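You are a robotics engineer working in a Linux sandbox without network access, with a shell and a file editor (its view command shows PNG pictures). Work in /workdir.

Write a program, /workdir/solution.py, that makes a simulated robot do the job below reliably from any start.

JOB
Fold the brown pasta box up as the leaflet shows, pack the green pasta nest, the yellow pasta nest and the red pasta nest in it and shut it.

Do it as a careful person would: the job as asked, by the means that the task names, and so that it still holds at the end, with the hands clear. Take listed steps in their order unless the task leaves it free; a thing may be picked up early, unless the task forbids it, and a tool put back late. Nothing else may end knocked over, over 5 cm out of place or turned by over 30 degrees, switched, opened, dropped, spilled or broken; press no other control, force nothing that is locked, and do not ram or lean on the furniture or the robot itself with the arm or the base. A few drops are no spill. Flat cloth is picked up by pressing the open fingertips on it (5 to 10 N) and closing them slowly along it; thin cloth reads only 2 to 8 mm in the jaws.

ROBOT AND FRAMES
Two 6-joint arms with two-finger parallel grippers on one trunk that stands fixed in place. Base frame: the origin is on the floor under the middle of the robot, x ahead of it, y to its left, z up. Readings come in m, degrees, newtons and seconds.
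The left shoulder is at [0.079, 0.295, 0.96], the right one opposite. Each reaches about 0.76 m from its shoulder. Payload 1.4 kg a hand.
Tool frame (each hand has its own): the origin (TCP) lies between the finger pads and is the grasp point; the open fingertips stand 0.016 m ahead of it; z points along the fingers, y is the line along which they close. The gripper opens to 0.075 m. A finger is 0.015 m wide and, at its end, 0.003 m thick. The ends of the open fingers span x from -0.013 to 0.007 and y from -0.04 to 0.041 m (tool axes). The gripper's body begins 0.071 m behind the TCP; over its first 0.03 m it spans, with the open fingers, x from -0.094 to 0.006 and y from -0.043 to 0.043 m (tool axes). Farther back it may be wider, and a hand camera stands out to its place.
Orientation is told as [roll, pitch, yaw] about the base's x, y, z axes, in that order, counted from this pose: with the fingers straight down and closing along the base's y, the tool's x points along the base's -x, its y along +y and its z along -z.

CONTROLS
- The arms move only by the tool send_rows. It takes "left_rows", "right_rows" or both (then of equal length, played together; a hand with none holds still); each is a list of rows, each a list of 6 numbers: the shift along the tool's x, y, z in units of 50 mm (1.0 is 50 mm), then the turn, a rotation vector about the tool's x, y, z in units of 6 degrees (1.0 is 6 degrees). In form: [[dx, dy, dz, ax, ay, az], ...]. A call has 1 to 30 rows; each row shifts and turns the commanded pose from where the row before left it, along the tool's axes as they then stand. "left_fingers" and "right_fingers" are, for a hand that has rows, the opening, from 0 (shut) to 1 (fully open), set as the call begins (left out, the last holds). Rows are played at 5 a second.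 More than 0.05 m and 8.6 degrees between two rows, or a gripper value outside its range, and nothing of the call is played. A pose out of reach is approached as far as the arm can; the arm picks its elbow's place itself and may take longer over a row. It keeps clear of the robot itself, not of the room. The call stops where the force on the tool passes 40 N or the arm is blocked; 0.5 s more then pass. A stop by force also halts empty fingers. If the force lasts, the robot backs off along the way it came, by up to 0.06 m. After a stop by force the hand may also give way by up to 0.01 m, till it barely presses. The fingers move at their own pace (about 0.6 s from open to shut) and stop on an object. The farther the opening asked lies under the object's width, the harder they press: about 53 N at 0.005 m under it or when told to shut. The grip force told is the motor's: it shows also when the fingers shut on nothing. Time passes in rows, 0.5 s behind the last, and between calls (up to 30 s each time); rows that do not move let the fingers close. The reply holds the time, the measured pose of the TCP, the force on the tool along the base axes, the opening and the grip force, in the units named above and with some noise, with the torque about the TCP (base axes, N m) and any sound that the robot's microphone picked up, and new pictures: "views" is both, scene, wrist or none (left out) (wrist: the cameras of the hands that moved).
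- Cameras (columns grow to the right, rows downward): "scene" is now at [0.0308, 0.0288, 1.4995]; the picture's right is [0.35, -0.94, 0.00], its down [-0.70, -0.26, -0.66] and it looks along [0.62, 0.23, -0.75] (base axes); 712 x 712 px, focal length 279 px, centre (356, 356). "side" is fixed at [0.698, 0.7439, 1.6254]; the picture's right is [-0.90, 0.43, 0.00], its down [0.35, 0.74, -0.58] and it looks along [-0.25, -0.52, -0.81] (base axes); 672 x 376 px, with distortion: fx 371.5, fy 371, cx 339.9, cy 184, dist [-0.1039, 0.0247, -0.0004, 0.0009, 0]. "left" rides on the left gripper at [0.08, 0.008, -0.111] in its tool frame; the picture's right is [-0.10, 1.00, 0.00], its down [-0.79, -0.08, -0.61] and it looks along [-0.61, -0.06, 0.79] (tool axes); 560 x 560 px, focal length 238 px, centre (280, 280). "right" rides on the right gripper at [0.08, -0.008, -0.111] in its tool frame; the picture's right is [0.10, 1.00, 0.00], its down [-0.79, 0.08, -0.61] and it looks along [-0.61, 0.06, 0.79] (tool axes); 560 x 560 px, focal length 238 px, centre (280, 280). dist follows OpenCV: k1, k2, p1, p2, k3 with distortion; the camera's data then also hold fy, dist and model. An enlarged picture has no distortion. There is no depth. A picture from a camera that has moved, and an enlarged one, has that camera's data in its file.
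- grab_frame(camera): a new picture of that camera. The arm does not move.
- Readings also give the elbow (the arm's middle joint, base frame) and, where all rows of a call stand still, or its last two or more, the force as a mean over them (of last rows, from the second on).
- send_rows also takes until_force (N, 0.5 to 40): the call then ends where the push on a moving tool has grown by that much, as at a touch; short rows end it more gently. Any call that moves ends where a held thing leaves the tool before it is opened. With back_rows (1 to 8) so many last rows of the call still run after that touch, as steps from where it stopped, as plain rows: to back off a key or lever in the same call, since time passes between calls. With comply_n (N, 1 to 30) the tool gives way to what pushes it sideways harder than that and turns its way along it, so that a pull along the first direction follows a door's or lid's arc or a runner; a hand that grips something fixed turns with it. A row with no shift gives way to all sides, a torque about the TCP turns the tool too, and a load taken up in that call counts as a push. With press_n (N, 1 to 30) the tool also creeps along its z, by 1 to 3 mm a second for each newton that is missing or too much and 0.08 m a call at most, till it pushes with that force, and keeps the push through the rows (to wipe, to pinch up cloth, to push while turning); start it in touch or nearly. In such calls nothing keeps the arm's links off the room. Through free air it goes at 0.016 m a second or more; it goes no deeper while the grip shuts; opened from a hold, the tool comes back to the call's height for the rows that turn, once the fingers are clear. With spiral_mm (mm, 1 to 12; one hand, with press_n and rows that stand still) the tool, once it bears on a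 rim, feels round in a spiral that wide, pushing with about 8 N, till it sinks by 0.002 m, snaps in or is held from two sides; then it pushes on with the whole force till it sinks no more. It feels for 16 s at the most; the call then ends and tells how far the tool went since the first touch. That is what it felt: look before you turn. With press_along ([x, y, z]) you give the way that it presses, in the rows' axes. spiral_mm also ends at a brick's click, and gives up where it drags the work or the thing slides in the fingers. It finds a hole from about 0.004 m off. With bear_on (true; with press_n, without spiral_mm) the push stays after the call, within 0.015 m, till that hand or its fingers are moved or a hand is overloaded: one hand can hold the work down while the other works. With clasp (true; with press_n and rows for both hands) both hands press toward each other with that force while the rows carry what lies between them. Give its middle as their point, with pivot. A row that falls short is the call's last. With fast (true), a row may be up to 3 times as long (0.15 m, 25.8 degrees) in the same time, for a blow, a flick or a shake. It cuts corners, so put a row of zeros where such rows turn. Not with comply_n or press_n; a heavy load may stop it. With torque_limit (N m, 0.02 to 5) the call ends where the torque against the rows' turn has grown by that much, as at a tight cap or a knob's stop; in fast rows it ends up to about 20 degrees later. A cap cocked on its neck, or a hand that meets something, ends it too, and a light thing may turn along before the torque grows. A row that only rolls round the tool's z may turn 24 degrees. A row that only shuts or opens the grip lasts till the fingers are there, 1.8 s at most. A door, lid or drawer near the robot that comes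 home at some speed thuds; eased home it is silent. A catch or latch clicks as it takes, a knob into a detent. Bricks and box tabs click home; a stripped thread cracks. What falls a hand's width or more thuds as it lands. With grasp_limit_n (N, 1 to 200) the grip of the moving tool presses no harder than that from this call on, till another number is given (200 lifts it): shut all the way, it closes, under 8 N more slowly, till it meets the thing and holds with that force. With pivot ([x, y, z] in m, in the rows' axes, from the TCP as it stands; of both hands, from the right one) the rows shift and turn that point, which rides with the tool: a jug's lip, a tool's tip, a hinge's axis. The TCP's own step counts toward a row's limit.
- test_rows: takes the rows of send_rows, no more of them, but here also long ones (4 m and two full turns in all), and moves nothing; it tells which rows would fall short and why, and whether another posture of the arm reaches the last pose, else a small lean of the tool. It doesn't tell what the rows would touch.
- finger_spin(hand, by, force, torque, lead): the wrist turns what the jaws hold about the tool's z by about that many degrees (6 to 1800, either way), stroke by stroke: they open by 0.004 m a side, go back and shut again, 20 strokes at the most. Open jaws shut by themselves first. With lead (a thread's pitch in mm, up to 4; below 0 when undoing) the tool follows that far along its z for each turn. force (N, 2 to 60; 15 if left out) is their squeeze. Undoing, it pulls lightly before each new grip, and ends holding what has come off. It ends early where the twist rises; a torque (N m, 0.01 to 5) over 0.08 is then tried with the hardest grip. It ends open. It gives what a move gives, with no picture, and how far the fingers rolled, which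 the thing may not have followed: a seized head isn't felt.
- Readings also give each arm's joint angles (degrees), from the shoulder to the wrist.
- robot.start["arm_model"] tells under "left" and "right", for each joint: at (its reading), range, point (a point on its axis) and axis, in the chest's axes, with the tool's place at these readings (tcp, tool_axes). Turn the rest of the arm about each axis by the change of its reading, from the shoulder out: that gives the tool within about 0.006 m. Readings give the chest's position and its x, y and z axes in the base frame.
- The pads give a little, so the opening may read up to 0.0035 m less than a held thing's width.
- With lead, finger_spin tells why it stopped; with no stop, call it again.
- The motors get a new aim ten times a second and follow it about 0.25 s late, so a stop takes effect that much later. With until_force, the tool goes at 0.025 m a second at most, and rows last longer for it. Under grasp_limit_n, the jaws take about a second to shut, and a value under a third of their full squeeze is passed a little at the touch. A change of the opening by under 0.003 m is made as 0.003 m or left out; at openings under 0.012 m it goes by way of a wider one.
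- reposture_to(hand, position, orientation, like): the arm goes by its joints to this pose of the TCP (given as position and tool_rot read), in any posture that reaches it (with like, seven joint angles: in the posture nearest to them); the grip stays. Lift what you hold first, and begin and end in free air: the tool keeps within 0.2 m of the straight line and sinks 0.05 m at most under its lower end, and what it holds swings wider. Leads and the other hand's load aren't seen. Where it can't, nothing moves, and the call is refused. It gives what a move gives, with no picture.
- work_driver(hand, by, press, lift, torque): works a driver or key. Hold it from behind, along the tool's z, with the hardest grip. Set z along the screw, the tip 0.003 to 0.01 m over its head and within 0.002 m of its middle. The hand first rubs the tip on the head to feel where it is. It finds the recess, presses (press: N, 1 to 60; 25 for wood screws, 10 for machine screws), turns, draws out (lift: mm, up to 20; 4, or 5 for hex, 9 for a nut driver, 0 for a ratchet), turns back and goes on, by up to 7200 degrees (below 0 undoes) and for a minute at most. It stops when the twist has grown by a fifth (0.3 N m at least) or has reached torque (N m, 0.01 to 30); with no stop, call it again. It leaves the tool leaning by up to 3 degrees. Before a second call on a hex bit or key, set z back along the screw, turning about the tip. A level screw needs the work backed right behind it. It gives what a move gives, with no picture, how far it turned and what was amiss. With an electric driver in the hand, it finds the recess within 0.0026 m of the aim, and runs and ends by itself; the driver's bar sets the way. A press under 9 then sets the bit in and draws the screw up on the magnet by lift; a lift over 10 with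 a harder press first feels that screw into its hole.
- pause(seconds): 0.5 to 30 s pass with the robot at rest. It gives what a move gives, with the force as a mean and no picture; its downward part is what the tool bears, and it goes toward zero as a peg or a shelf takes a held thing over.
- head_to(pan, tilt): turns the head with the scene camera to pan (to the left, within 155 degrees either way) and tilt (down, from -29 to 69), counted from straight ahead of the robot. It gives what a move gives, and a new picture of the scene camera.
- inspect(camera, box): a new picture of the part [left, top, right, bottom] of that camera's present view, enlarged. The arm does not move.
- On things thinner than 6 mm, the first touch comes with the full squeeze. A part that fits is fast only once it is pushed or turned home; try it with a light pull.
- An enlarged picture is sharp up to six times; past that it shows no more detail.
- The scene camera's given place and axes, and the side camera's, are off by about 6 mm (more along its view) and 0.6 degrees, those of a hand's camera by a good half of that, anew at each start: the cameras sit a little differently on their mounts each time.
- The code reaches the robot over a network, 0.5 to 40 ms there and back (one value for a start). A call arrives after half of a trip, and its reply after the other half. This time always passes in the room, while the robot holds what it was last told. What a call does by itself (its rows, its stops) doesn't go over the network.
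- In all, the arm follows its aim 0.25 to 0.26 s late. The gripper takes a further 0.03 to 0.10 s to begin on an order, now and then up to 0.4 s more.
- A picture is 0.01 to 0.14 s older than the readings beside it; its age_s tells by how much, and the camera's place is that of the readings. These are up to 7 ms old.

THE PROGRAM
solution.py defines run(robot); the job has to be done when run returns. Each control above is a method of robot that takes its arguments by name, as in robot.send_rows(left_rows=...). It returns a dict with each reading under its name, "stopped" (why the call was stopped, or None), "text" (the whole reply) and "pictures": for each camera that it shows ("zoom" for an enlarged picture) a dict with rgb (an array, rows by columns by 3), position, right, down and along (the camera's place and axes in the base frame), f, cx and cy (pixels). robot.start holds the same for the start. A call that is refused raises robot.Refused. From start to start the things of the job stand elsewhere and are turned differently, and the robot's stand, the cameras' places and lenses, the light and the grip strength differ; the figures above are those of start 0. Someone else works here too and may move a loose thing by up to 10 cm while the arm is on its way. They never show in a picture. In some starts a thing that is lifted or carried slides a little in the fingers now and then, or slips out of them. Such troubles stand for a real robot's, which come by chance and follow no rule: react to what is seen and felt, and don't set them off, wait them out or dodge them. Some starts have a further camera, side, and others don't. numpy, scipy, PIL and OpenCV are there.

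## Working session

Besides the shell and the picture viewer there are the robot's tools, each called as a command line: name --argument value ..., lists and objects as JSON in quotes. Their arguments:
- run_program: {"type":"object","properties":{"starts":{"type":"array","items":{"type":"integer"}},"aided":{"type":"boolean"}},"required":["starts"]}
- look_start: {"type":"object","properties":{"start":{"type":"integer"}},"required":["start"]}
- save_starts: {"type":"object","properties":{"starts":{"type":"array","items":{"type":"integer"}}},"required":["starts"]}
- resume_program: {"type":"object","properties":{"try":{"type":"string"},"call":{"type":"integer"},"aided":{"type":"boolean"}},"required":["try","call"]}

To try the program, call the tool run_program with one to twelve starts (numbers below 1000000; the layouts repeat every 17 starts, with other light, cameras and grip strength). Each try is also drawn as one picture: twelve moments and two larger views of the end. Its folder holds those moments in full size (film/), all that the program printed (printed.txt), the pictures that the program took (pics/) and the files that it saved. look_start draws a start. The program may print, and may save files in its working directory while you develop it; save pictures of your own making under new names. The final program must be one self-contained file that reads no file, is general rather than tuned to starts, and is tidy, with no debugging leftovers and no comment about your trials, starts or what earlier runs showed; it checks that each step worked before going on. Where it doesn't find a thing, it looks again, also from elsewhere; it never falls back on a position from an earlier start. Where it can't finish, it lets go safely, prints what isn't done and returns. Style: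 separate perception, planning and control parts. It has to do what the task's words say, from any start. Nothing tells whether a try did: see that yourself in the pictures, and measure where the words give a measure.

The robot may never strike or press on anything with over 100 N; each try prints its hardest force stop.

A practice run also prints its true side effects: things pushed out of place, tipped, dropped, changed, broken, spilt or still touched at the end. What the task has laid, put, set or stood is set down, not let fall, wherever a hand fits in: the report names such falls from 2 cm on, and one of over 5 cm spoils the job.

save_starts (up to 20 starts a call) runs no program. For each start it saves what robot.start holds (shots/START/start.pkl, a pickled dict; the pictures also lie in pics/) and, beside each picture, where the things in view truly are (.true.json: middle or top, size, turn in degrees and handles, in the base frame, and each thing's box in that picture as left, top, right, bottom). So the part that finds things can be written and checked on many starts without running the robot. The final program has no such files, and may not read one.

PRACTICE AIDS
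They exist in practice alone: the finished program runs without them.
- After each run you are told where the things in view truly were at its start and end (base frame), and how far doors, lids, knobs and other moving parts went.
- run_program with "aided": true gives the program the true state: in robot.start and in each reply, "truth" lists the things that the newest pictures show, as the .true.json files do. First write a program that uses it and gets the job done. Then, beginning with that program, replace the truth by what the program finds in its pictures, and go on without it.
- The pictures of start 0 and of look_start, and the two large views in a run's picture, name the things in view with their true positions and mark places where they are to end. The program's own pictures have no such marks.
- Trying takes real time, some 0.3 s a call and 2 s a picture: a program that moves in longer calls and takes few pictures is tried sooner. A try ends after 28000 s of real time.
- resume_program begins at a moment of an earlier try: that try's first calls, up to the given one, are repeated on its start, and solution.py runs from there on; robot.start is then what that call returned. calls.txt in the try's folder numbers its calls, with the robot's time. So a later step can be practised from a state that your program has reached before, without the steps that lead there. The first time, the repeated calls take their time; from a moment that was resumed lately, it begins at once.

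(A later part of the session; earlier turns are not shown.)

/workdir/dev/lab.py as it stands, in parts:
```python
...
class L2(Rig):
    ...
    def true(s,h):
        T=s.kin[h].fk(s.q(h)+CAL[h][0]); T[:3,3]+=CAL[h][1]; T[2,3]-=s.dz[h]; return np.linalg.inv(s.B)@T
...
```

```bash
cd /workdir && cat dev/lab2.py dev/lab3.py dev/e10.py dev/e11.py dev/e12.py dev/dry.py show.sh mk.sh /tmp/load.py
```

```text
import pickle
np.set_printoptions(precision=1, suppress=True, linewidth=170)
_log=open('log.txt','w')
def log(*a): print(*a,file=_log,flush=True)
SHORT = {'left side': 'L', 'right side': 'R', 'left front ear': 'lf', 'right front ear': 'rf', 'left back ear': 'lb', 'right back ear': 'rb', 'front wall': 'F', 'wall top': 'T', 'inner wall': 'I', 'back wall': 'B', 'lid': 'D', 'lid flap': 'P', 'left lid wing': 'lw', 'right lid wing': 'rw'}
def angles(r):
    tr = {t['name'][16:]: t for t in r.get('truth', [])}
    a = ' '.join(f"{k}={tr[n]['now']:.0f}" for n, k in SHORT.items() if n in tr and abs(tr[n]['now']) > 0.5)
    return a + ''.join(f" |{t['centre'][0]*1000:.0f},{t['centre'][1]*1000:.0f},{t['centre'][2]*1000:.0f},{t['yaw']:.0f}" + (f" tilt {t['tilt']}" if t['tilt'] else '') for t in r.get('truth', []) if t['name'] == 'brown pasta box')
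def box_truth(r):
    t = [t for t in r['truth'] if t['name'] == 'brown pasta box'][0]
    return pose([t['centre'][0]*1000, t['centre'][1]*1000, 750], turn(Z,t['yaw']))
def slim(r): return {k:v for k,v in r.items()}
import json,time
CAL={'left': ([-0.00447, 0.00674, -0.00689, -0.06468, -0.00612, 0.02893], [-17.92, 1.13, 1.13]), 'right': ([0.0122, 0.02865, -0.03072, 0.0067, 0.03364, 0.01326], [-4.06, -2.3, -1.01])}
START=pickle.load(open('/workdir/shots/9/start.pkl','rb'))
START['truth']=json.load(open('/workdir/shots/9/pics/000_scene.true.json'))['things']
DRY=False
NAME={'lid flap':'flap','left lid wing':'left wing','right lid wing':'right wing'}
def V(*a): return np.array(a,float)
class Lab(Rig):
    def __init__(s,robot,known={}):
        Rig.__init__(s,robot,START)
        for h in HANDS:
            a=s.arms[h]; a.offsets=np.array(CAL[h][0]); a.shift=np.array(CAL[h][1])
            a.offsets=a.offsets-a.sag(a.solve(pose([350,100 if h=='left' else -50,850],turn(Y,-15)@DOWN)))
        s.box=Box(box_truth(START),known); s.looked=False; s.rec=[]; s.tag=''; s.pl=Planner(s.arms,750)
        s.pl.things=[Block(s.box.frame@pose((255,0,0),turn(Y,12)),rectangle(0,150,-100,450),0,280),Block(s.box.frame,rectangle(-151,-41,-515,-235),0,33)]
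        F0=s.box.frame; s.pl.free=lambda c,b: min(bl.distance(c).min() for bl in s.pl.things)>15 and place(inverse(F0),b)[:,0].min()>-185 and place(inverse(F0),c)[:,0].min()>-200
        s.track()
    def save(s): pickle.dump(s.rec,open('rec.pkl','wb'))
    def track(s,dry={},r=None):
        if DRY: s.box=s.box.folded(dry); return
        r=r or s.reply
        for t in r.get('truth',[]):
            n=t['name'][16:]; n=NAME.get(n,n)
            if t['name']=='brown pasta box': s.box=s.box.at(box_truth(r))
            elif t['name'].startswith('brown pasta box') and n in PANELS: s.box=s.box.folded({n:t['now']})
    def sync(s,up=8):
        for h in HANDS:
            q=s.read(h); T=s.arms[h].chain.forward(q); T[2,3]+=up; q=s.arms[h].chain.solve(T); e=Rotation.from_matrix(T[:3,:3]*[-1,1,-1]).as_euler('xyz',degrees=True)
            s.reply=s.robot.reposture_to(hand=h,position=(T[:3,3]/1000).tolist(),orientation=e.tolist(),like=np.degrees(np.insert(q,2,0)).tolist()); s.aims[h]=q
    def go(s,paths,pace=STEADY,gaps=None,**kw):
        ok=s.play(paths,pace,gaps,**kw); DRY or s.track(); s.rec.append((dict(s.aims),{k:v for k,v in s.reply.items()}))
        for l in s.reply['text'].split('\n'):
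            if 'sound' in l or 'click' in l or 'heard' in l: log('   !!',l[:150])
        if not ok:
            log('STOP',str(s.reply['stopped'])[:70]); s.save()
            if 'left the tool' not in str(s.reply['stopped']): raise Trouble('stop')
    def pt(s,h,spot): return place(inverse(s.box.frame)@s.tool(h),spot)
    def F(s,h,spot): return s.box.frame[:3,:3].T@s.push(h,spot)
    def say(s,tag,*ks):
        f=lambda v,k=1:','.join(f'{x:.{k}f}' for x in v)
        log(tag,*[f"{k.hand[0]} p={f(s.pt(k.hand,k.spot))} F={f(s.F(k.hand,k.spot),0)}/{s.reply[k.hand+'_contact_force'][2]:.0f} g={s.gap(k.hand):.0f}" for k in ks],angles(s.reply))
    def travel(s,h,q,gap):
        o=other(h); a=s.arms[h]; beside=np.vstack([s.arms[o].outline(x,s.gap(o)) for x in (s.joints(o),s.aims[o])])
        way=s.pl.route(h,s.joints(h),q,max(gap,s.gap(h)),s.box,beside)
        if way is None:
            for x in (s.joints(h),q): log('ROUTE',s.pl.room(a,x[None],gap),s.pl.box_room(a.tool(x[None]),gap,s.box),apart(a.outline(x[None],gap),beside),a.chain.margin(x),np.degrees(x))
            raise Trouble('no route '+h)
        s.go({h:a.aim(way[1:])},FAST,{h:gap},grasp_limit_n=200)
    def reach(s,k,by): s.travel(k.hand,k.arm.solve(pose(by)@k.tools[0]),k.gap)
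    def shift(s,h,by,pace=STEADY,gap=None):
        a=s.arms[h]; q=s.joints(h); s.go({h:[a.aim(q),a.aim(a.solve(pose(by)@a.tool(q)))]},pace,None if gap is None else {h:gap})
    def park(s,*hs):
        for h in hs or HANDS: s.travel(h,s.arms[h].REST,s.gap(h))
    def hold(s,k):
        s.reach(k,10*Z); s.go({k.hand:[k.aims(0)[0],k.aims()[0]]},8); s.say('hold',k)
    def describe(s,tag,ks):
        if ks is None: raise Trouble('no plan '+tag)
        for k in ks:
            T=inverse(s.box.frame)@k.tools[0]; log('PLAN',tag,k.hand,f'{k.cost:.2f}','at',place(T,k.spot).round(),'z',(T[:3,2]*100).round(),'x',(T[:3,0]*100).round())
        return ks
    def look(s,p=(0,0,30),half=70,cam='scene'):
        if cam=='scene' and not s.looked:
            d=s.box.frame[:3,3]-[30,0,1500]; s.looked=s.robot.head_to(pan=float(np.degrees(np.arctan2(d[1],d[0]))),tilt=60)['pictures']['scene']
        pic=s.looked if cam=='scene' else START['pictures']['side']
        c=place(inverse(camera_pose(pic)),place(s.box.frame,p)); u,v=pic['f']*c[:2]/c[2]+[pic['cx'],pic['cy']]
        r=s.robot.inspect(camera=cam,box=[int(u-half),int(v-half),int(u+half),int(v+half)]); s.track(r=r); return r
    def state(s): log('STATE',s.reply['t'],{k:round(v) for k,v in s.box.angles.items() if abs(v)>0.5},s.box.frame[:2,3],round(np.degrees(np.arctan2(s.box.frame[1,0],s.box.frame[0,0]))))
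def shapes(box,name,angs): return [box.folded({name:a}) for a in angs]
def both(g,hold,k,idx,pace=6,shift=(0,0,0),load=1,**kw):
    f=k.forces[idx]*load*[1,1,0]*0.7
    g.go({k.hand:k.aims(load,shift)[idx],hold.hand:hold.arm.aim(hold.joints[[0]*len(f)],hold.forces[0]-f,hold.spot)},pace,**kw)
def nudge(g,hold,k,top):
    out=unit(k.forces[0]*[-1,-1,0]); a=k.arm; h=k.hand; low=foremost(k.tools[:1,:3,:3],-Z)[0]
    g.reach(k,out*6+Z*10)
    q=a.solve(pose(out*4)@k.tools[0]); g.go({h:a.aim(q,-9*Z,k.spot)},SLOW); dz=place(g.tool(h),low)[2]-750; g.say(f'down dz={dz:.1f}',k)
    g.go({h:a.aim(a.solve(pose(Z*dz)@k.tools[0]),-4*Z-8*out,k.spot)},SLOW); g.say('edge',k)
    both(g,hold,k,[0],8,Z*dz); g.say('load',k)
    n=len(k.tools)
    for idx in ([1],[2,3],list(range(4,n))): both(g,hold,k,idx,5,Z*dz); g.say('lift',k)
    both(g,hold,k,[n-1],12,Z*dz+out*8,0); g.say('off',k); g.track(top); return dz
def away(g,k,by,top=None):
    a=k.arm; g.go({k.hand:a.aim(a.solve(pose(by)@g.tool(k.hand)))},STEADY)
def side(g,name,hands=HANDS):
    sx=np.sign(PANELS[name].crease[0]); pts=[(sx*139.5,y,abs(y)/100) for y in (-35,0,35)]; fam=[n for n in PANELS if n.startswith(name[:4]) and 'wing' not in n]
    A=np.array([0,0,4,8,13,18,24,30.]); N=pushing(shapes(g.box,name,A),name,pts,[0]*8,[-5,1,4,6,7.5,8.5,9,9],[16]*8,{0:0,6:0},fam)
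    A=np.array([8,8,18,28,40,52,64,76]); M=np.interp(A,[8,28,62,76],[0,.42,.42,.3])
    P=pushing(shapes(g.box,name,A),name,pts,[5.5]*8,M/0.046,np.interp(A,[10,50,76],[9,6,4])*(np.arange(len(A))>0),{0:0.4,8:0.1,16:0},fam)
    A=np.array([35,50,65,80,95,110,125,140.]); S=pushing(shapes(g.box,name,A),name,pts,[15]*8,np.interp(A,[50,90,130,140],[0,.14,.16,.25])/0.035,[0]*8,{0:0.1,8:0,16:0},fam)
    H=pressing(shapes(g.box,name,[0,140]),'base',[(-sx*x,y,abs(x-10)/150) for x in (-10,20,50) for y in (-45,0,45)],-24*Z)
    hold,k1,k2,k3=g.describe(name,g.pl.pair(H,[N,P,S],hands)); out=unit(k1.forces[0]*[-1,-1,0]); dz=-2
    g.stage(hold)
    if g.box.angles[name]<5: dz=nudge(g,hold,k1,{name:8})
    if g.box.angles[name]<5: raise Trouble('not cracked')
    if g.box.angles[name]<33:
        g.reach(k2,out*7+Z*(dz+3)); g.go({k2.hand:k2.aims(0,Z*dz+out*5)[0]},SLOW); g.say('ready',k2)
        for idx in ([0,1],[2,3,4],[5,6,7]): both(g,hold,k2,idx,6,Z*dz); g.say('break',k2)
        both(g,hold,k2,[5,4],14,Z*dz+out*12,0); g.track({name:42})
    g.reach(k3,out*7); both(g,hold,k3,list(range(8)),10,Z*dz); g.say('set',k3)
    g.reply=g.robot.pause(seconds=4); g.say('wait',k3)
    both(g,hold,k3,[6,5,4,3,2,1],14,Z*dz,0); g.say('rest',k3); g.track({name:80}); g.shift(hold.hand,12*Z); g.look(); g.state()
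def ear(g,name,top=152,hands=HANDS):
    p=PANELS[name]; sx=np.sign(p.crease[0]); sy=np.sign(p.crease[1]); b=g.box.folded({p.parent:88}); pt=(sx*100,sy*(73.2+42))
    A=np.linspace(0,80,7); S1=sweeping(shapes(b,name,A),name,pt,16,np.interp(A,[0,25,60,80],[0,3,3,1]),4)
    A=np.linspace(45,top,9); S2=sweeping(shapes(b,name,A),name,pt,19,np.interp(A,[45,80],[0,1]),10)
    H=pressing(shapes(g.box,name,[0,top]),'base',[(x,y,0) for x in (-45,0,45) for y in (-40,0,40)]+[(x,y*-sy,0.1) for x in (-45,0,45) for y in (110,160)],-12*Z)
    hold,k,k2=g.describe(name,g.pl.pair(H,[S1,S2],hands)); out=g.box.frame[:3,0]*sx
    g.stage(hold,k); g.reach(k,out*16)
    for idx in ([0,1,2],[3,4],[5,6]): both(g,hold,k,idx,8,-2*Z); g.say('ear',k)
    both(g,hold,k,[5,4,3,2],14,-2*Z,0); g.say('rest',k); g.track({name:42})
    g.reach(k2,-10*unit(k2.forces[1]))
    for idx in ([0,1,2,3,4],[5,6],[7,8]): both(g,hold,k2,idx,8,-2*Z); g.say('ear',k2)
    g.reply=g.robot.pause(seconds=3); g.say('wait',k2)
    both(g,hold,k2,[7,6,5,4,3,2],14,-2*Z,0); g.say('rest',k2); g.track({name:88}); g.shift(k.hand,55*Z,FAST); g.shift(hold.hand,12*Z); g.look(); g.state()
def stage(g,hold,*ks):
    o=other(hold.hand)
    if apart(g.arms[o].outline(g.joints(o),g.gap(o)),hold.outline())<15: g.park(o)
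    g.hold(hold)
Lab.stage=stage
def slide(g,to,hands=HANDS):
    by=V(*to,750)-g.box.frame[:3,3]; boxes=[g.box.at(pose(by*t)@g.box.frame) for t in np.linspace(0,1,5)]
    k=g.describe('slide',[g.pl.single(pressing(boxes,'base',[(x,y,np.hypot(x,y-30)/100) for x in (-30,0,30) for y in (-30,0,30)],-12*Z+3.5*unit(by)),hands)])[0]
    o=other(k.hand)
    if apart(g.arms[o].outline(g.joints(o),g.gap(o)),k.outline())<15: g.park(o)
    g.reach(k,10*Z); g.go({k.hand:[k.aims(0)[0],k.arm.aim(k.joints[0],-12*Z,k.spot)]},8); g.go({k.hand:k.aims()},STEADY); g.say('slid',k)
    g.go({k.hand:k.arm.aim(k.joints[-1],-8*Z,k.spot)}); g.shift(k.hand,12*Z)
    if DRY: g.box=boxes[-1]
    g.look(); g.state()
def front(box,FTI): return [box.folded({'front wall':f,'wall top':t,'inner wall':i}) for f,t,i in FTI]
def jaws(g,h,gap,limit=200,rest=1): g.go({h:[g.aims[h]]},gaps={h:gap},rest=rest,grasp_limit_n=limit)
def roll(g,A,fz,cam=False):
    B=front(g.box,A+[(90,80,56)]); R=rolling(B,'inner wall',-131.1-39,-np.array(fz+[4])[:,None]*Z,62)
    H=pressing(front(g.box,[(50,0,0),(90,90,0)]),'base',[(x,y,abs(x)/150) for x in (-30,0,30) for y in (50,100,140)],-14*Z)
    hold,k=g.describe('roll',g.pl.pair(H,[R])); out=-g.box.frame[:3,1]; dz=-1
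    g.stage(hold); g.reach(k,out*10+Z*5)
    for i in range(len(B)): both(g,hold,k,[i],6,Z*dz); g.say(f'roll {B[i].angles["front wall"]:.0f},{B[i].angles["wall top"]:.0f},{B[i].angles["inner wall"]:.0f}',k)
    return hold,k
class Spot:
    def __init__(s,hand,spot=(0,0,16)): s.hand,s.spot=hand,V(*spot)
def multi(box,names,rows): return [box.folded(dict(zip(names,r))) for r in rows]
LID=['back wall','lid','flap']; LIDFAM=LID+['left wing','right wing']
def back_ways(box):
    A=[(0,0,0),(0,0,0),(1,1,0),(2.5,2,0),(5,4,1),(9,7,2),(15,11,3),(24,14,4),(34,14,4)]
    pts=[(x,308.5,abs(x)/150) for x in (-40,0,40)]
    N=pushing(multi(box,LID,A),'flap',pts,[0]*9,[-5,0.5,1,1.2,1.5,1.5,1.5,1.5,1.5],[7,7,6,5,4,3,2,1.5,1],{0:0,8:0},LIDFAM)
    A=[(12,0,0),(16,4,1),(28,9,2),(42,11,3),(58,11,3),(74,8,2),(90,8,2)]
    P=pushing(multi(box,LID,A),'flap',pts,[20]*7,[0,0.5,1,1,1,1,1],[0,1,1,1,0,0,0],{8:0.2,16:0.1,24:0,32:0},LIDFAM)
    H=pressing(multi(box,LID,[(0,0,0),(90,10,3)]),'base',[(x,y,abs(x)/150) for x in (-30,0,30) for y in (-30,-5)],-16*Z)
    return H,[N,P]
def wing_ways(box,name):
    sx=np.sign(PANELS[name].crease[0]); pts=[(sx*126.3,y,abs(y-210)/100) for y in (190,210,232)]; fam=[name]; box=box.folded({'back wall':0,'lid':0})
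    A=np.array([0,0,4,8,13,18,25,33.]); N=pushing(shapes(box,name,A),name,pts,[0]*8,[-5,1,4,6,8,9,10,10],[18]*8,{0:0,6:0},fam)
    A=np.array([9,9,18,28,40,52,64,76]); M=np.interp(A,[9,28,62,76],[0,.37,.37,.26])
    P=pushing(shapes(box,name,A),name,pts,[5.5]*8,M/0.038,np.interp(A,[10,50,76],[10,7,4])*(np.arange(len(A))>0),{0:0.4,8:0.1,16:0},fam)
    A=np.array([35,50,66,82,98,115,132,150.]); S=pushing(shapes(box,name,A),name,pts,[12]*8,np.interp(A,[50,90,150],[0,.12,.14])/0.028,[0]*8,{0:0.1,8:0,16:0},fam)
    H=pressing(shapes(box,name,[0,150]),'lid',[(-sx*x,y,abs(x-10)/150) for x in (-10,20,50) for y in (160,195,230)],-24*Z)
    return H,[N,P,S]
def flap_ways(box):
    name='flap'; pts=[(x,308.5,abs(x)/150) for x in (-35,0,35)]; fam=[name]; box=box.folded({'back wall':0,'lid':0})
    A=np.array([0,0,4,8,14,22,31,42.]); N=pushing(shapes(box,name,A),name,pts,[0]*8,[-5,1,2.5,4,5,5.5,5.5,5.5],[12,12,12,12,12,11,10,8],{0:0,6:0},fam)
    A=np.array([15,15,28,42,56,70,85,100.]); P=pushing(shapes(box,name,A),name,pts,[7]*8,[0,0,2,4,4.5,4,3,3],[0,4,4,3,2,0,0,0],{0:0.4,8:0.1,16:0},fam)
    H=pressing(shapes(box,name,[0,100]),'lid',[(x,y,abs(x)/150) for x in (-35,0,35) for y in (145,175,205)],-20*Z)
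    return H,[N,P]
KN={'left side':71,'right side':75,'left front ear':81,'right front ear':80,'left back ear':85,'right back ear':82}
def front(box,FTI): return [box.folded({'front wall':f,'wall top':t,'inner wall':i}) for f,t,i in FTI]
def run(robot):
    g=Lab(robot,KN); g.box=g.box.at(pose((402,99,750),turn(Z,46))); g.sync(); g.look()
    fam=['front wall','wall top','inner wall']; pts=[(x,-178,abs(x)/100) for x in (-15,0,15)]
    try:
        A=[(0,0,0),(0,0,0),(2,1,1),(4,2.5,2),(8,5,4.5),(14,9,8),(22,14,13),(32,18,16),(45,18,16)]
        N=pushing(front(g.box,A),'inner wall',pts,[0]*9,[-5,1,2,3,4,5.5,6.5,7,7],[11,11,11,11,10,8,6,4,2],{0:0,6:0},fam)
        A=[(18,0,0),(18,0,0),(26,7,6),(36,14,12),(46,16,14),(58,16,14),(72,10,9),(90,6,5)]
        P=pushing(front(g.box,A),'inner wall',pts,[10]*8,[0,0,3,5.5,6,6,4,2.5],[0,2,2,2,0,0,0,0],{16:0.1,24:0},fam)
        H=pressing(front(g.box,[(0,0,0),(90,0,0)]),'base',[(x,y,abs(x)/150) for x in (-30,0,30) for y in (30,50)],-24*Z)
        hold,k1,k2=g.describe('front',g.pl.pair(H,[N,P])); out=-g.box.frame[:3,1]
        g.stage(hold)
        dz=nudge(g,hold,k1,{'front wall':18})
        g.reach(k2,out*9+Z*(dz+3)); g.go({k2.hand:k2.aims(0,Z*dz+out*5)[0]},SLOW); g.say('ready',k2)
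        for idx in ([0,1],[2],[3],[4],[5],[6],[7]): both(g,hold,k2,idx,6,Z*dz); g.say('break',k2)
        g.look(cam='side',half=50)
        for d in (10,20,30,40,50): both(g,hold,k2,[7],6,Z*(dz-d*0.3)-out*d); g.say('on',k2)
        g.look(cam='side',half=50); g.look()
        both(g,hold,k2,[7,6,5,4,3,2],14,Z*dz+out*12,0); g.say('rest',k2); g.track({'front wall':55}); g.shift(hold.hand,12*Z)
    except Trouble as e: log('TROUBLE',e)
    g.park(); g.look(); g.state(); g.save()
KN={'left side':78,'right side':79,'left front ear':82,'right front ear':80,'left back ear':85,'right back ear':82,'front wall':55,'wall top':50,'inner wall':5}
def run(robot):
    g=Lab(robot,KN); g.box=g.box.at(pose((402,99,750),turn(Z,46))); g.sync()
    try:
        A=[(55,50,5),(72,50,5),(86,52,5),(90,58,6),(90,68,8),(90,78,10),(90,86,14),(89,70,10),(89,86,14),(88,70,10),(88,86,14),(88,82,28),(89,80,42)]
        hold,k=roll(g,A,[0,0,1,2,3,3,4,3,4,3,4,6,6]); h=k.hand
        if g.pt(h,k.spot)[2]<33 or DRY:
            jaws(g,h,36); g.say('jaws',k)
            both(g,hold,k,[len(A)],6,-7*Z,0); g.say('down',k)
            jaws(g,h,20); g.say('jaws',k)
            jaws(g,h,0,15,5); g.say('squeeze15',k)
            jaws(g,h,0,30,5); g.say('squeeze30',k)
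            g.look(cam='side',half=50)
            jaws(g,h,30,rest=2); g.say('open',k)
        g.track({'front wall':90,'wall top':90,'inner wall':90}); g.shift(k.hand,70*Z); g.shift(hold.hand,12*Z)
        g.park()
    except Trouble as e: log('TROUBLE',e)
    g.look(); g.state(); g.save()
def run(robot):
    g=Lab(robot); h='right'; k=Spot(h); a=g.arms[h]
    try:
        g.sync(0)
        jaws(g,h,28); g.say('28',k)
        T=g.tool(h); low=foremost(T[None,:3,:3],-Z)[0]*[1,0,1]; k.spot=low; p=g.pt(h,low)
        to=place(g.box.frame,(p[0],-64,2.6)); q=a.solve(pose(to-place(T,low))@T)
        g.go({h:a.aim(q,-6*Z,low)},SLOW); g.say('down',k)
        for lim in (10,20,30,45):
            jaws(g,h,0,lim,6); g.say(f'squeeze{lim} {g.reply["right_grip_force"]}',k)
            if g.box.angles['inner wall']+g.box.angles['wall top']>178: break
        g.look(cam='side',half=50)
        jaws(g,h,30,rest=2); g.say('open',k)
        g.shift(k.hand,70*Z); g.say('up',k); g.shift('left',12*Z)
        g.park()
    except Trouble as e: log('TROUBLE',e)
    g.look(); g.state(); g.save()
import os,sys; os.chdir('/tmp')
exec(compile(open('/workdir/solution.py').read(),'solution.py','exec'))
DRY=True
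class Fake:
    def __init__(s):
        s.start=dict(START); s.r=dict(START,stopped=None,text=''); s.a={h:Arm(START,h) for h in HANDS}; s.T={h:s.a[h].read_pose(START) for h in HANDS}
    def out(s,dt):
        s.r=dict(s.r,t=s.r['t']+dt)
        for h,T in s.T.items(): s.r[h+'_position']=T[:3,3]/1000; s.r[h+'_tool_rot']=Rotation.from_matrix(T[:3,:3]*[-1,1,-1]).as_euler('xyz',degrees=True)
        return s.r
    def reposture_to(s,hand,position,orientation,like): s.T[hand]=s.a[hand].read_pose({hand+'_position':position,hand+'_tool_rot':orientation}); return s.out(1)
    def send_rows(s,**k):
        for h in HANDS:
            for r in k.get(h+'_rows',[]): s.T[h]=s.T[h]@twist(np.array(r)*np.r_[[50]*3,[np.radians(6)]*3]); n=len(k[h+'_rows'])
            if h+'_fingers' in k: s.r[h+'_finger_gap']=k[h+'_fingers']*0.075
        return s.out(0.5+0.2*n)
    def head_to(s,**k): return dict(s.out(1),pictures=START['pictures'])
    def inspect(s,**k): return s.out(0)
    def pause(s,seconds): return s.out(seconds)
f=Fake()
if len(sys.argv)>1:
    for h in HANDS: f.T[h]=f.a[h].chain.forward(Arm.REST)
    f.start=f.out(0)
try: run(f)
finally: print('dry t',f.r['t']); os.system("grep -a NEAR /tmp/log.txt | head -20; echo last: $(tail -1 /tmp/log.txt | cut -c1-100)")
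#!/bin/bash
grep -av PLAN $(/workdir/last.sh)/log.txt | sed 's/ |[0-9,]*$//' | sed "${1:-s/xxx//}" | cut -c1-${W:-170} | head -${N:-60}
#!/bin/sh
cat src/[a-y]_*.py dev/lab2.py dev/lab3.py "$@" > solution.py
import pickle,time,os,glob,sys
os.chdir('/tmp')
for f in sorted(glob.glob('/workdir/src/[a-y]_*.py'))+['/workdir/dev/lab2.py','/workdir/dev/lab3.py']: exec(compile(open(f).read(),f,'exec'))
DRY=True
class _R: start=START
def lab(known={}): return Lab(_R,known)
```

```bash
cd /workdir && ls start0/pics pics shots/9/pics runs/029_start9 runs/029_start9/pics | head -80; cat /tmp/t3.py; python3 -c "
import json
d=json.load(open('shots/9/pics/000_scene.true.json'))
for t in d['things']: print({k:v for k,v in t.items() if k not in ('box',)})
" | cut -c1-330
```

```text
pics:

runs/029_start9:
calls.txt
film
film.png
log.txt
pics
printed.txt
rec.pkl
solution.py

runs/029_start9/pics:
293_zoom.json
293_zoom.png
300_scene.json
300_scene.png
301_zoom.json
301_zoom.png

shots/9/pics:
000_left.json
000_left.png
000_left.true.json
000_right.json
000_right.png
000_right.true.json
000_scene.json
000_scene.png
000_scene.true.json
000_side.json
000_side.png
000_side.true.json

start0/pics:
000_left.json
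000_left.png
000_right.json
000_right.png
000_scene.json
000_scene.png
000_side.json
000_side.png
exec(open('/tmp/load.py').read())
TRAY={'left side':89,'right side':89,'left front ear':90,'right front ear':90,'left back ear':85,'right back ear':82,'front wall':90,'wall top':85,'inner wall':95}
g=lab(TRAY)
for tag,ways in (('back',back_ways),('lw',lambda b:wing_ways(b,'left wing')),('rw',lambda b:wing_ways(b,'right wing')),('flap',flap_ways)):
  t=time.time(); print(tag)
  for yaw in (45,20):
    for y in (140,80,20,-40):
        row=''
        for x in (340,380,420,460,500,540):
            b=g.box.at(pose((x,y,750),turn(Z,yaw)))
            p=g.pl.pair(*ways(b)) if g.pl.fits(b) else 0
            row+='   .  ' if p==0 else '   -  ' if p is None else f' {p[1].hand[0]}{sum(k.cost for k in p):4.1f}'
        print(yaw,f'{y:4d}',row)
  print(round(time.time()-t))
{'name': 'brown pasta box', 'centre': [0.392, 0.069, 0.751], 'size': [0.183, 0.153, 0.003], 'yaw': 45.0, 'tilt': 0, 'foot_top_z': [0.75, 0.753]}
{'name': 'green pasta nest', 'centre': [0.655, -0.325, 0.771], 'size': [0.054, 0.054, 0.024], 'yaw': 47.0, 'tilt': 0, 'foot_top_z': [0.759, 0.783]}
{'name': 'brown pasta box inside', 'top': [0.391, 0.07, 0.753], 'size': [0.156, 0.116], 'yaw': 45.0}
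{'name': 'yellow pasta nest', 'centre': [0.589, -0.264, 0.771], 'size': [0.054, 0.054, 0.024], 'yaw': 97.0, 'tilt': 0, 'foot_top_z': [0.759, 0.783]}
{'name': 'red pasta nest', 'centre': [0.523, -0.202, 0.771], 'size': [0.054, 0.054, 0.024], 'yaw': 147.0, 'tilt': 0, 'foot_top_z': [0.759, 0.783]}
{'name': 'brown pasta box left back ear', 'centre': [0.24, 0.058, 0.751], 'handles': [[0.232, 0.079, 0.751]], 'moves': 'turns', 'axis': [0.71, 0.71, 0.0], 'pivot': [0.258, 0.038, 0.751], 'now': 0.0, 'shut_open': [90.0, 0.0]}
{'name': 'brown pasta box left side', 'centre': [0.31, -0.013, 0.751], 'moves': 'turns', 'axis': [-0.71, 0.71, 0.0], 'pivot': [0.328, 0.004, 0.751], 'now': 0.0, 'shut_open': [90.0, 0.0]}
{'name': 'brown pasta box back wall', 'centre': [0.321, 0.14, 0.751], 'moves': 'turns', 'axis': [0.71, 0.71, 0.0], 'pivot': [0.338, 0.123, 0.751], 'now': -0.0, 'shut_open': [90.0, 0.0]}
{'name': 'brown pasta box left lid wing', 'centre': [0.177, 0.135, 0.751], 'handles': [[0.159, 0.133, 0.751]], 'moves': 'turns', 'axis': [-0.71, 0.71, 0.0], 'pivot': [0.192, 0.146, 0.751], 'now': 0.0, 'shut_open': [90.0, 0.0]}
{'name': 'brown pasta box lid', 'centre': [0.253, 0.208, 0.751], 'moves': 'turns', 'axis': [0.71, 0.71, 0.0], 'pivot': [0.304, 0.157, 0.751], 'now': 0.0, 'shut_open': [90.0, 0.0]}
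{'name': 'brown pasta box left front ear', 'centre': [0.383, -0.085, 0.751], 'handles': [[0.406, -0.095, 0.751]], 'moves': 'turns', 'axis': [-0.71, -0.71, 0.0], 'pivot': [0.362, -0.065, 0.751], 'now': -0.0, 'shut_open': [90.0, 0.0]}
{'name': 'brown pasta box front wall', 'centre': [0.464, -0.002, 0.751], 'moves': 'turns', 'axis': [-0.71, -0.71, 0.0], 'pivot': [0.446, 0.015, 0.751], 'now': -0.0, 'shut_open': [90.0, 0.0]}
{'name': 'pasta board', 'centre': [0.589, -0.264, 0.754], 'size': [0.11, 0.28, 0.009], 'yaw': 47.0, 'tilt': 0, 'foot_top_z': [0.75, 0.759]}
{'name': 'brown pasta box right back ear', 'centre': [0.403, 0.221, 0.751], 'handles': [[0.386, 0.233, 0.751]], 'moves': 'turns', 'axis': [0.71, 0.71, 0.0], 'pivot': [0.423, 0.203, 0.751], 'now': 0.0, 'shut_open': [90.0, 0.0]}
{'name': 'brown pasta box wall top', 'centre': [0.483, -0.022, 0.751], 'moves': 'turns', 'axis': [-0.71, -0.71, 0.0], 'pivot': [0.48, -0.019, 0.751], 'now': -0.0, 'shut_open': [90.0, 0.0]}
{'name': 'brown pasta box lid flap', 'centre': [0.189, 0.272, 0.751], 'handles': [[0.18, 0.281, 0.751]], 'moves': 'turns', 'axis': [0.71, 0.71, 0.0], 'pivot': [0.203, 0.258, 0.751], 'now': 0.0, 'shut_open': [90.0, 0.0]}
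```

View /workdir/shots/9/pics/000_scene.png

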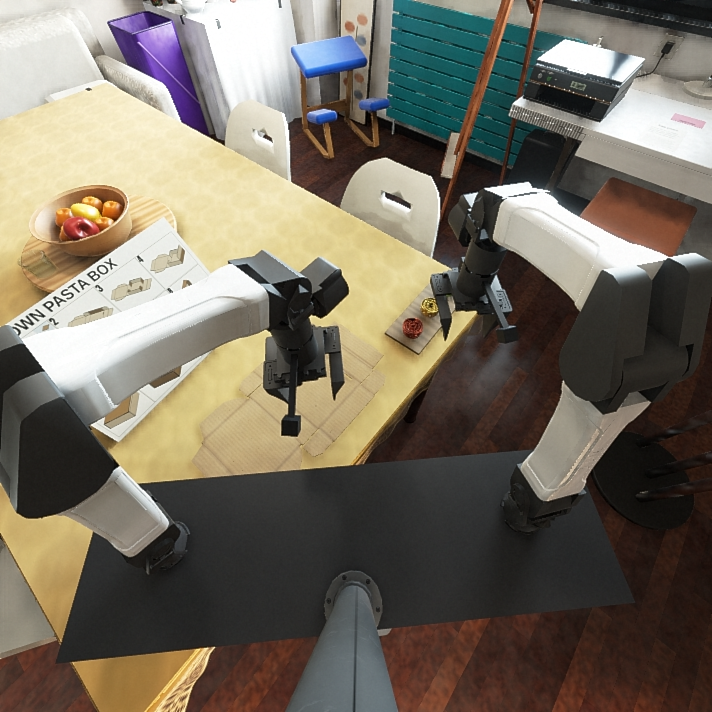

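```bash
cd /workdir && python3 -c "
import pickle
rec=pickle.load(open('runs/029_start9/rec.pkl','rb'))
for a,r in rec: print(r['t'],[k for k in r if k not in rec[0][1]],'|',r['text'][:140].replace('\n',' / '))
print(list(rec[0][1])); print(rec[3][1]['text'])
for t in rec[-1][1]['truth']:
    if 'wall' in t['name'] or 'inside' in t['name']: print(t)
"; cat runs/029_start9/log.txt | cut -c1-200; tail -5 runs/029_start9/calls.txt | cut -c1-200; cat runs/029_start9/printed.txt | head -30 | cut -c1-250
```

```text
482.6 [] | t: 482.6 / left_position: [0.3267, 0.1714, 0.766] / left_tool_rot: [1.0, 3.6, 73.5] / left_contact_force: [0.4, 0.1, 2.9] / left_mean force: [0.03, 
484.5 [] | t: 484.5 / left_position: [0.3267, 0.1714, 0.766] / left_tool_rot: [1.0, 3.6, 73.5] / left_contact_force: [0.5, 0.4, 3.3] / left_torque: [0.08, -0.0
486.6 [] | t: 486.6 / left_position: [0.3268, 0.1714, 0.766] / left_tool_rot: [1.0, 3.6, 73.5] / left_contact_force: [0.1, 0.8, 3.3] / left_mean force: [0.37, 
488.6 [] | t: 488.6 / left_position: [0.3267, 0.1714, 0.766] / left_tool_rot: [1.0, 3.6, 73.5] / left_contact_force: [0.7, 0.3, 2.6] / left_mean force: [0.06, 
490.5 [] | t: 490.5 / left_position: [0.3267, 0.1715, 0.766] / left_tool_rot: [1.0, 3.6, 73.5] / left_contact_force: [0.4, -0.5, 1.0] / left_mean force: [0.01,
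492.6 [] | t: 492.6 / left_position: [0.3267, 0.1715, 0.766] / left_tool_rot: [1.0, 3.6, 73.5] / left_contact_force: [0.4, 0.1, 2.7] / left_mean force: [0.16, 
494.0 [] | t: 494.0 / left_position: [0.3267, 0.1714, 0.7661] / left_tool_rot: [1.0, 3.6, 73.5] / left_contact_force: [-0.3, -0.5, 1.5] / left_mean force: [0.1
495.9 [] | t: 495.9 / left_position: [0.3267, 0.1714, 0.7661] / left_tool_rot: [1.0, 3.6, 73.5] / left_contact_force: [0.0, 0.7, 2.7] / left_torque: [-0.01, -0
496.9 ["left joints allow a turn about the tool's z of"] | t: 496.9 / left_position: [0.3268, 0.1713, 0.7765] / left_tool_rot: [1.0, 3.7, 73.6] / left_contact_force: [0.5, -0.2, -1.9] / left_torque: [-0.01, 
500.2 ["left joints allow a turn about the tool's z of"] | t: 500.2 / left_position: [0.1707, 0.4343, 1.0599] / left_tool_rot: [1.3, -24.3, 48.4] / left_contact_force: [0.5, 1.0, -1.4] / left_torque: [0.06, 
505.1 [] | t: 505.1 / left_position: [0.1705, 0.4337, 1.0609] / left_tool_rot: [1.4, -24.6, 48.1] / left_contact_force: [0.2, 0.4, -0.3] / left_torque: [0.05, 
['stopped', 'text', 't', 'left_position', 'left_tool_rot', 'left_contact_force', 'left_mean force', 'left_torque', 'left_finger_gap', 'left_grip_force', 'left_joint angles', 'left_elbow', 'right_position', 'right_tool_rot', 'right_contact_force', 'right_mean force', 'right_torque', 'right_finger_gap', 'right_grip_force', 'right_joint angles', 'right_elbow', "right joints allow a turn about the tool's z of", 'chest position', 'chest axes', 'head pan, tilt', 'truth', 'pictures']
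t: 488.6
left_position: [0.3267, 0.1714, 0.766]
left_tool_rot: [1.0, 3.6, 73.5]
left_contact_force: [0.7, 0.3, 2.6]
left_mean force: [0.06, 0.47, 2.68]
left_torque: [0.03, -0.05, 0.03]
left_finger_gap: 0.0
left_grip_force: 41.2
left_joint angles: [15.2, 26.0, 0.0, 128.2, 26.9, 86.4, 88.6]
left_elbow: [0.191, 0.2641, 1.1969]
right_position: [0.4504, 0.0541, 0.7748]
right_tool_rot: [4.2, -18.3, 45.6]
right_contact_force: [-3.9, -4.2, 6.8]
right_mean force: [-2.81, -2.99, 6.73]
right_torque: [0.12, 0.13, -0.02]
right_finger_gap: 0.0232
right_grip_force: 16.3
right_joint angles: [40.8, 61.7, 0.0, 57.8, 42.6, 84.3, -4.6]
right_elbow: [0.2509, -0.1351, 1.0849]
right joints allow a turn about the tool's z of: [120.0, -110.0]
chest position: [-0.0001, 0.0001, 0.9599]
chest axes: [[1.0, 0.0, 0.0001], [0.0, 1.0, 0.0], [-0.0001, 0.0, 1.0]]
head pan, tilt: [14.9, 60.1]
{'name': 'brown pasta box inside', 'top': [0.401, 0.1, 0.753], 'size': [0.156, 0.116], 'yaw': 46.0}
28 r p=4.8,-61.9,21.7 F=-0,-0,-1/1 g=27 L=90 R=90 lf=90 rf=90 lb=84 rb=82 F=89 T=97 I=46 |402,99,751,46
down r p=-0.1,-62.7,2.8 F=-0,-0,-6/5 g=27 L=90 R=90 lf=90 rf=90 lb=84 rb=82 F=90 T=97 I=60 |402,99,751,46
squeeze10 6.4 r p=-0.2,-62.5,2.1 F=-1,-0,-5/7 g=25 L=90 R=90 lf=90 rf=90 lb=84 rb=82 F=89 T=96 I=63 |402,99,751,46
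squeeze20 16.3 r p=-0.1,-62.6,2.1 F=-1,-0,-5/7 g=23 L=89 R=90 lf=90 rf=90 lb=84 rb=82 F=89 T=91 I=71 |402,99,751,46
squeeze30 19.8 r p=0.3,-68.3,2.6 F=-0,1,-6/8 g=11 L=88 R=88 lf=90 rf=90 lb=84 rb=82 F=90 T=70 I=108 |402,99,751,46
squeeze45 39.9 r p=-0.0,-70.1,1.9 F=-1,2,-5/6 g=9 L=88 R=88 lf=90 rf=90 lb=84 rb=82 F=90 T=73 I=107 |402,99,752,46
open r p=-4.7,-66.5,-1.7 F=-1,1,-3/2 g=30 L=88 R=88 lf=90 rf=90 lb=84 rb=82 F=90 T=76 I=103 |402,99,751,46
up r p=-5.0,-68.1,64.0 F=-0,0,3/-2 g=30 L=89 R=89 lf=90 rf=90 lb=84 rb=82 F=90 T=77 I=102 |402,99,751,46
STATE 505.1 {'front wall': 90, 'wall top': 78, 'inner wall': 102, 'right side': 89, 'right front ear': 90, 'right back ear': 82, 'left side': 89, 'left front ear': 90, 'left back ear': 84} [402.  99.]
248 496.9 s send_rows
249 500.2 s send_rows
250 505.1 s send_rows
251 506.1 s head_to
252 506.2 s inspect
```

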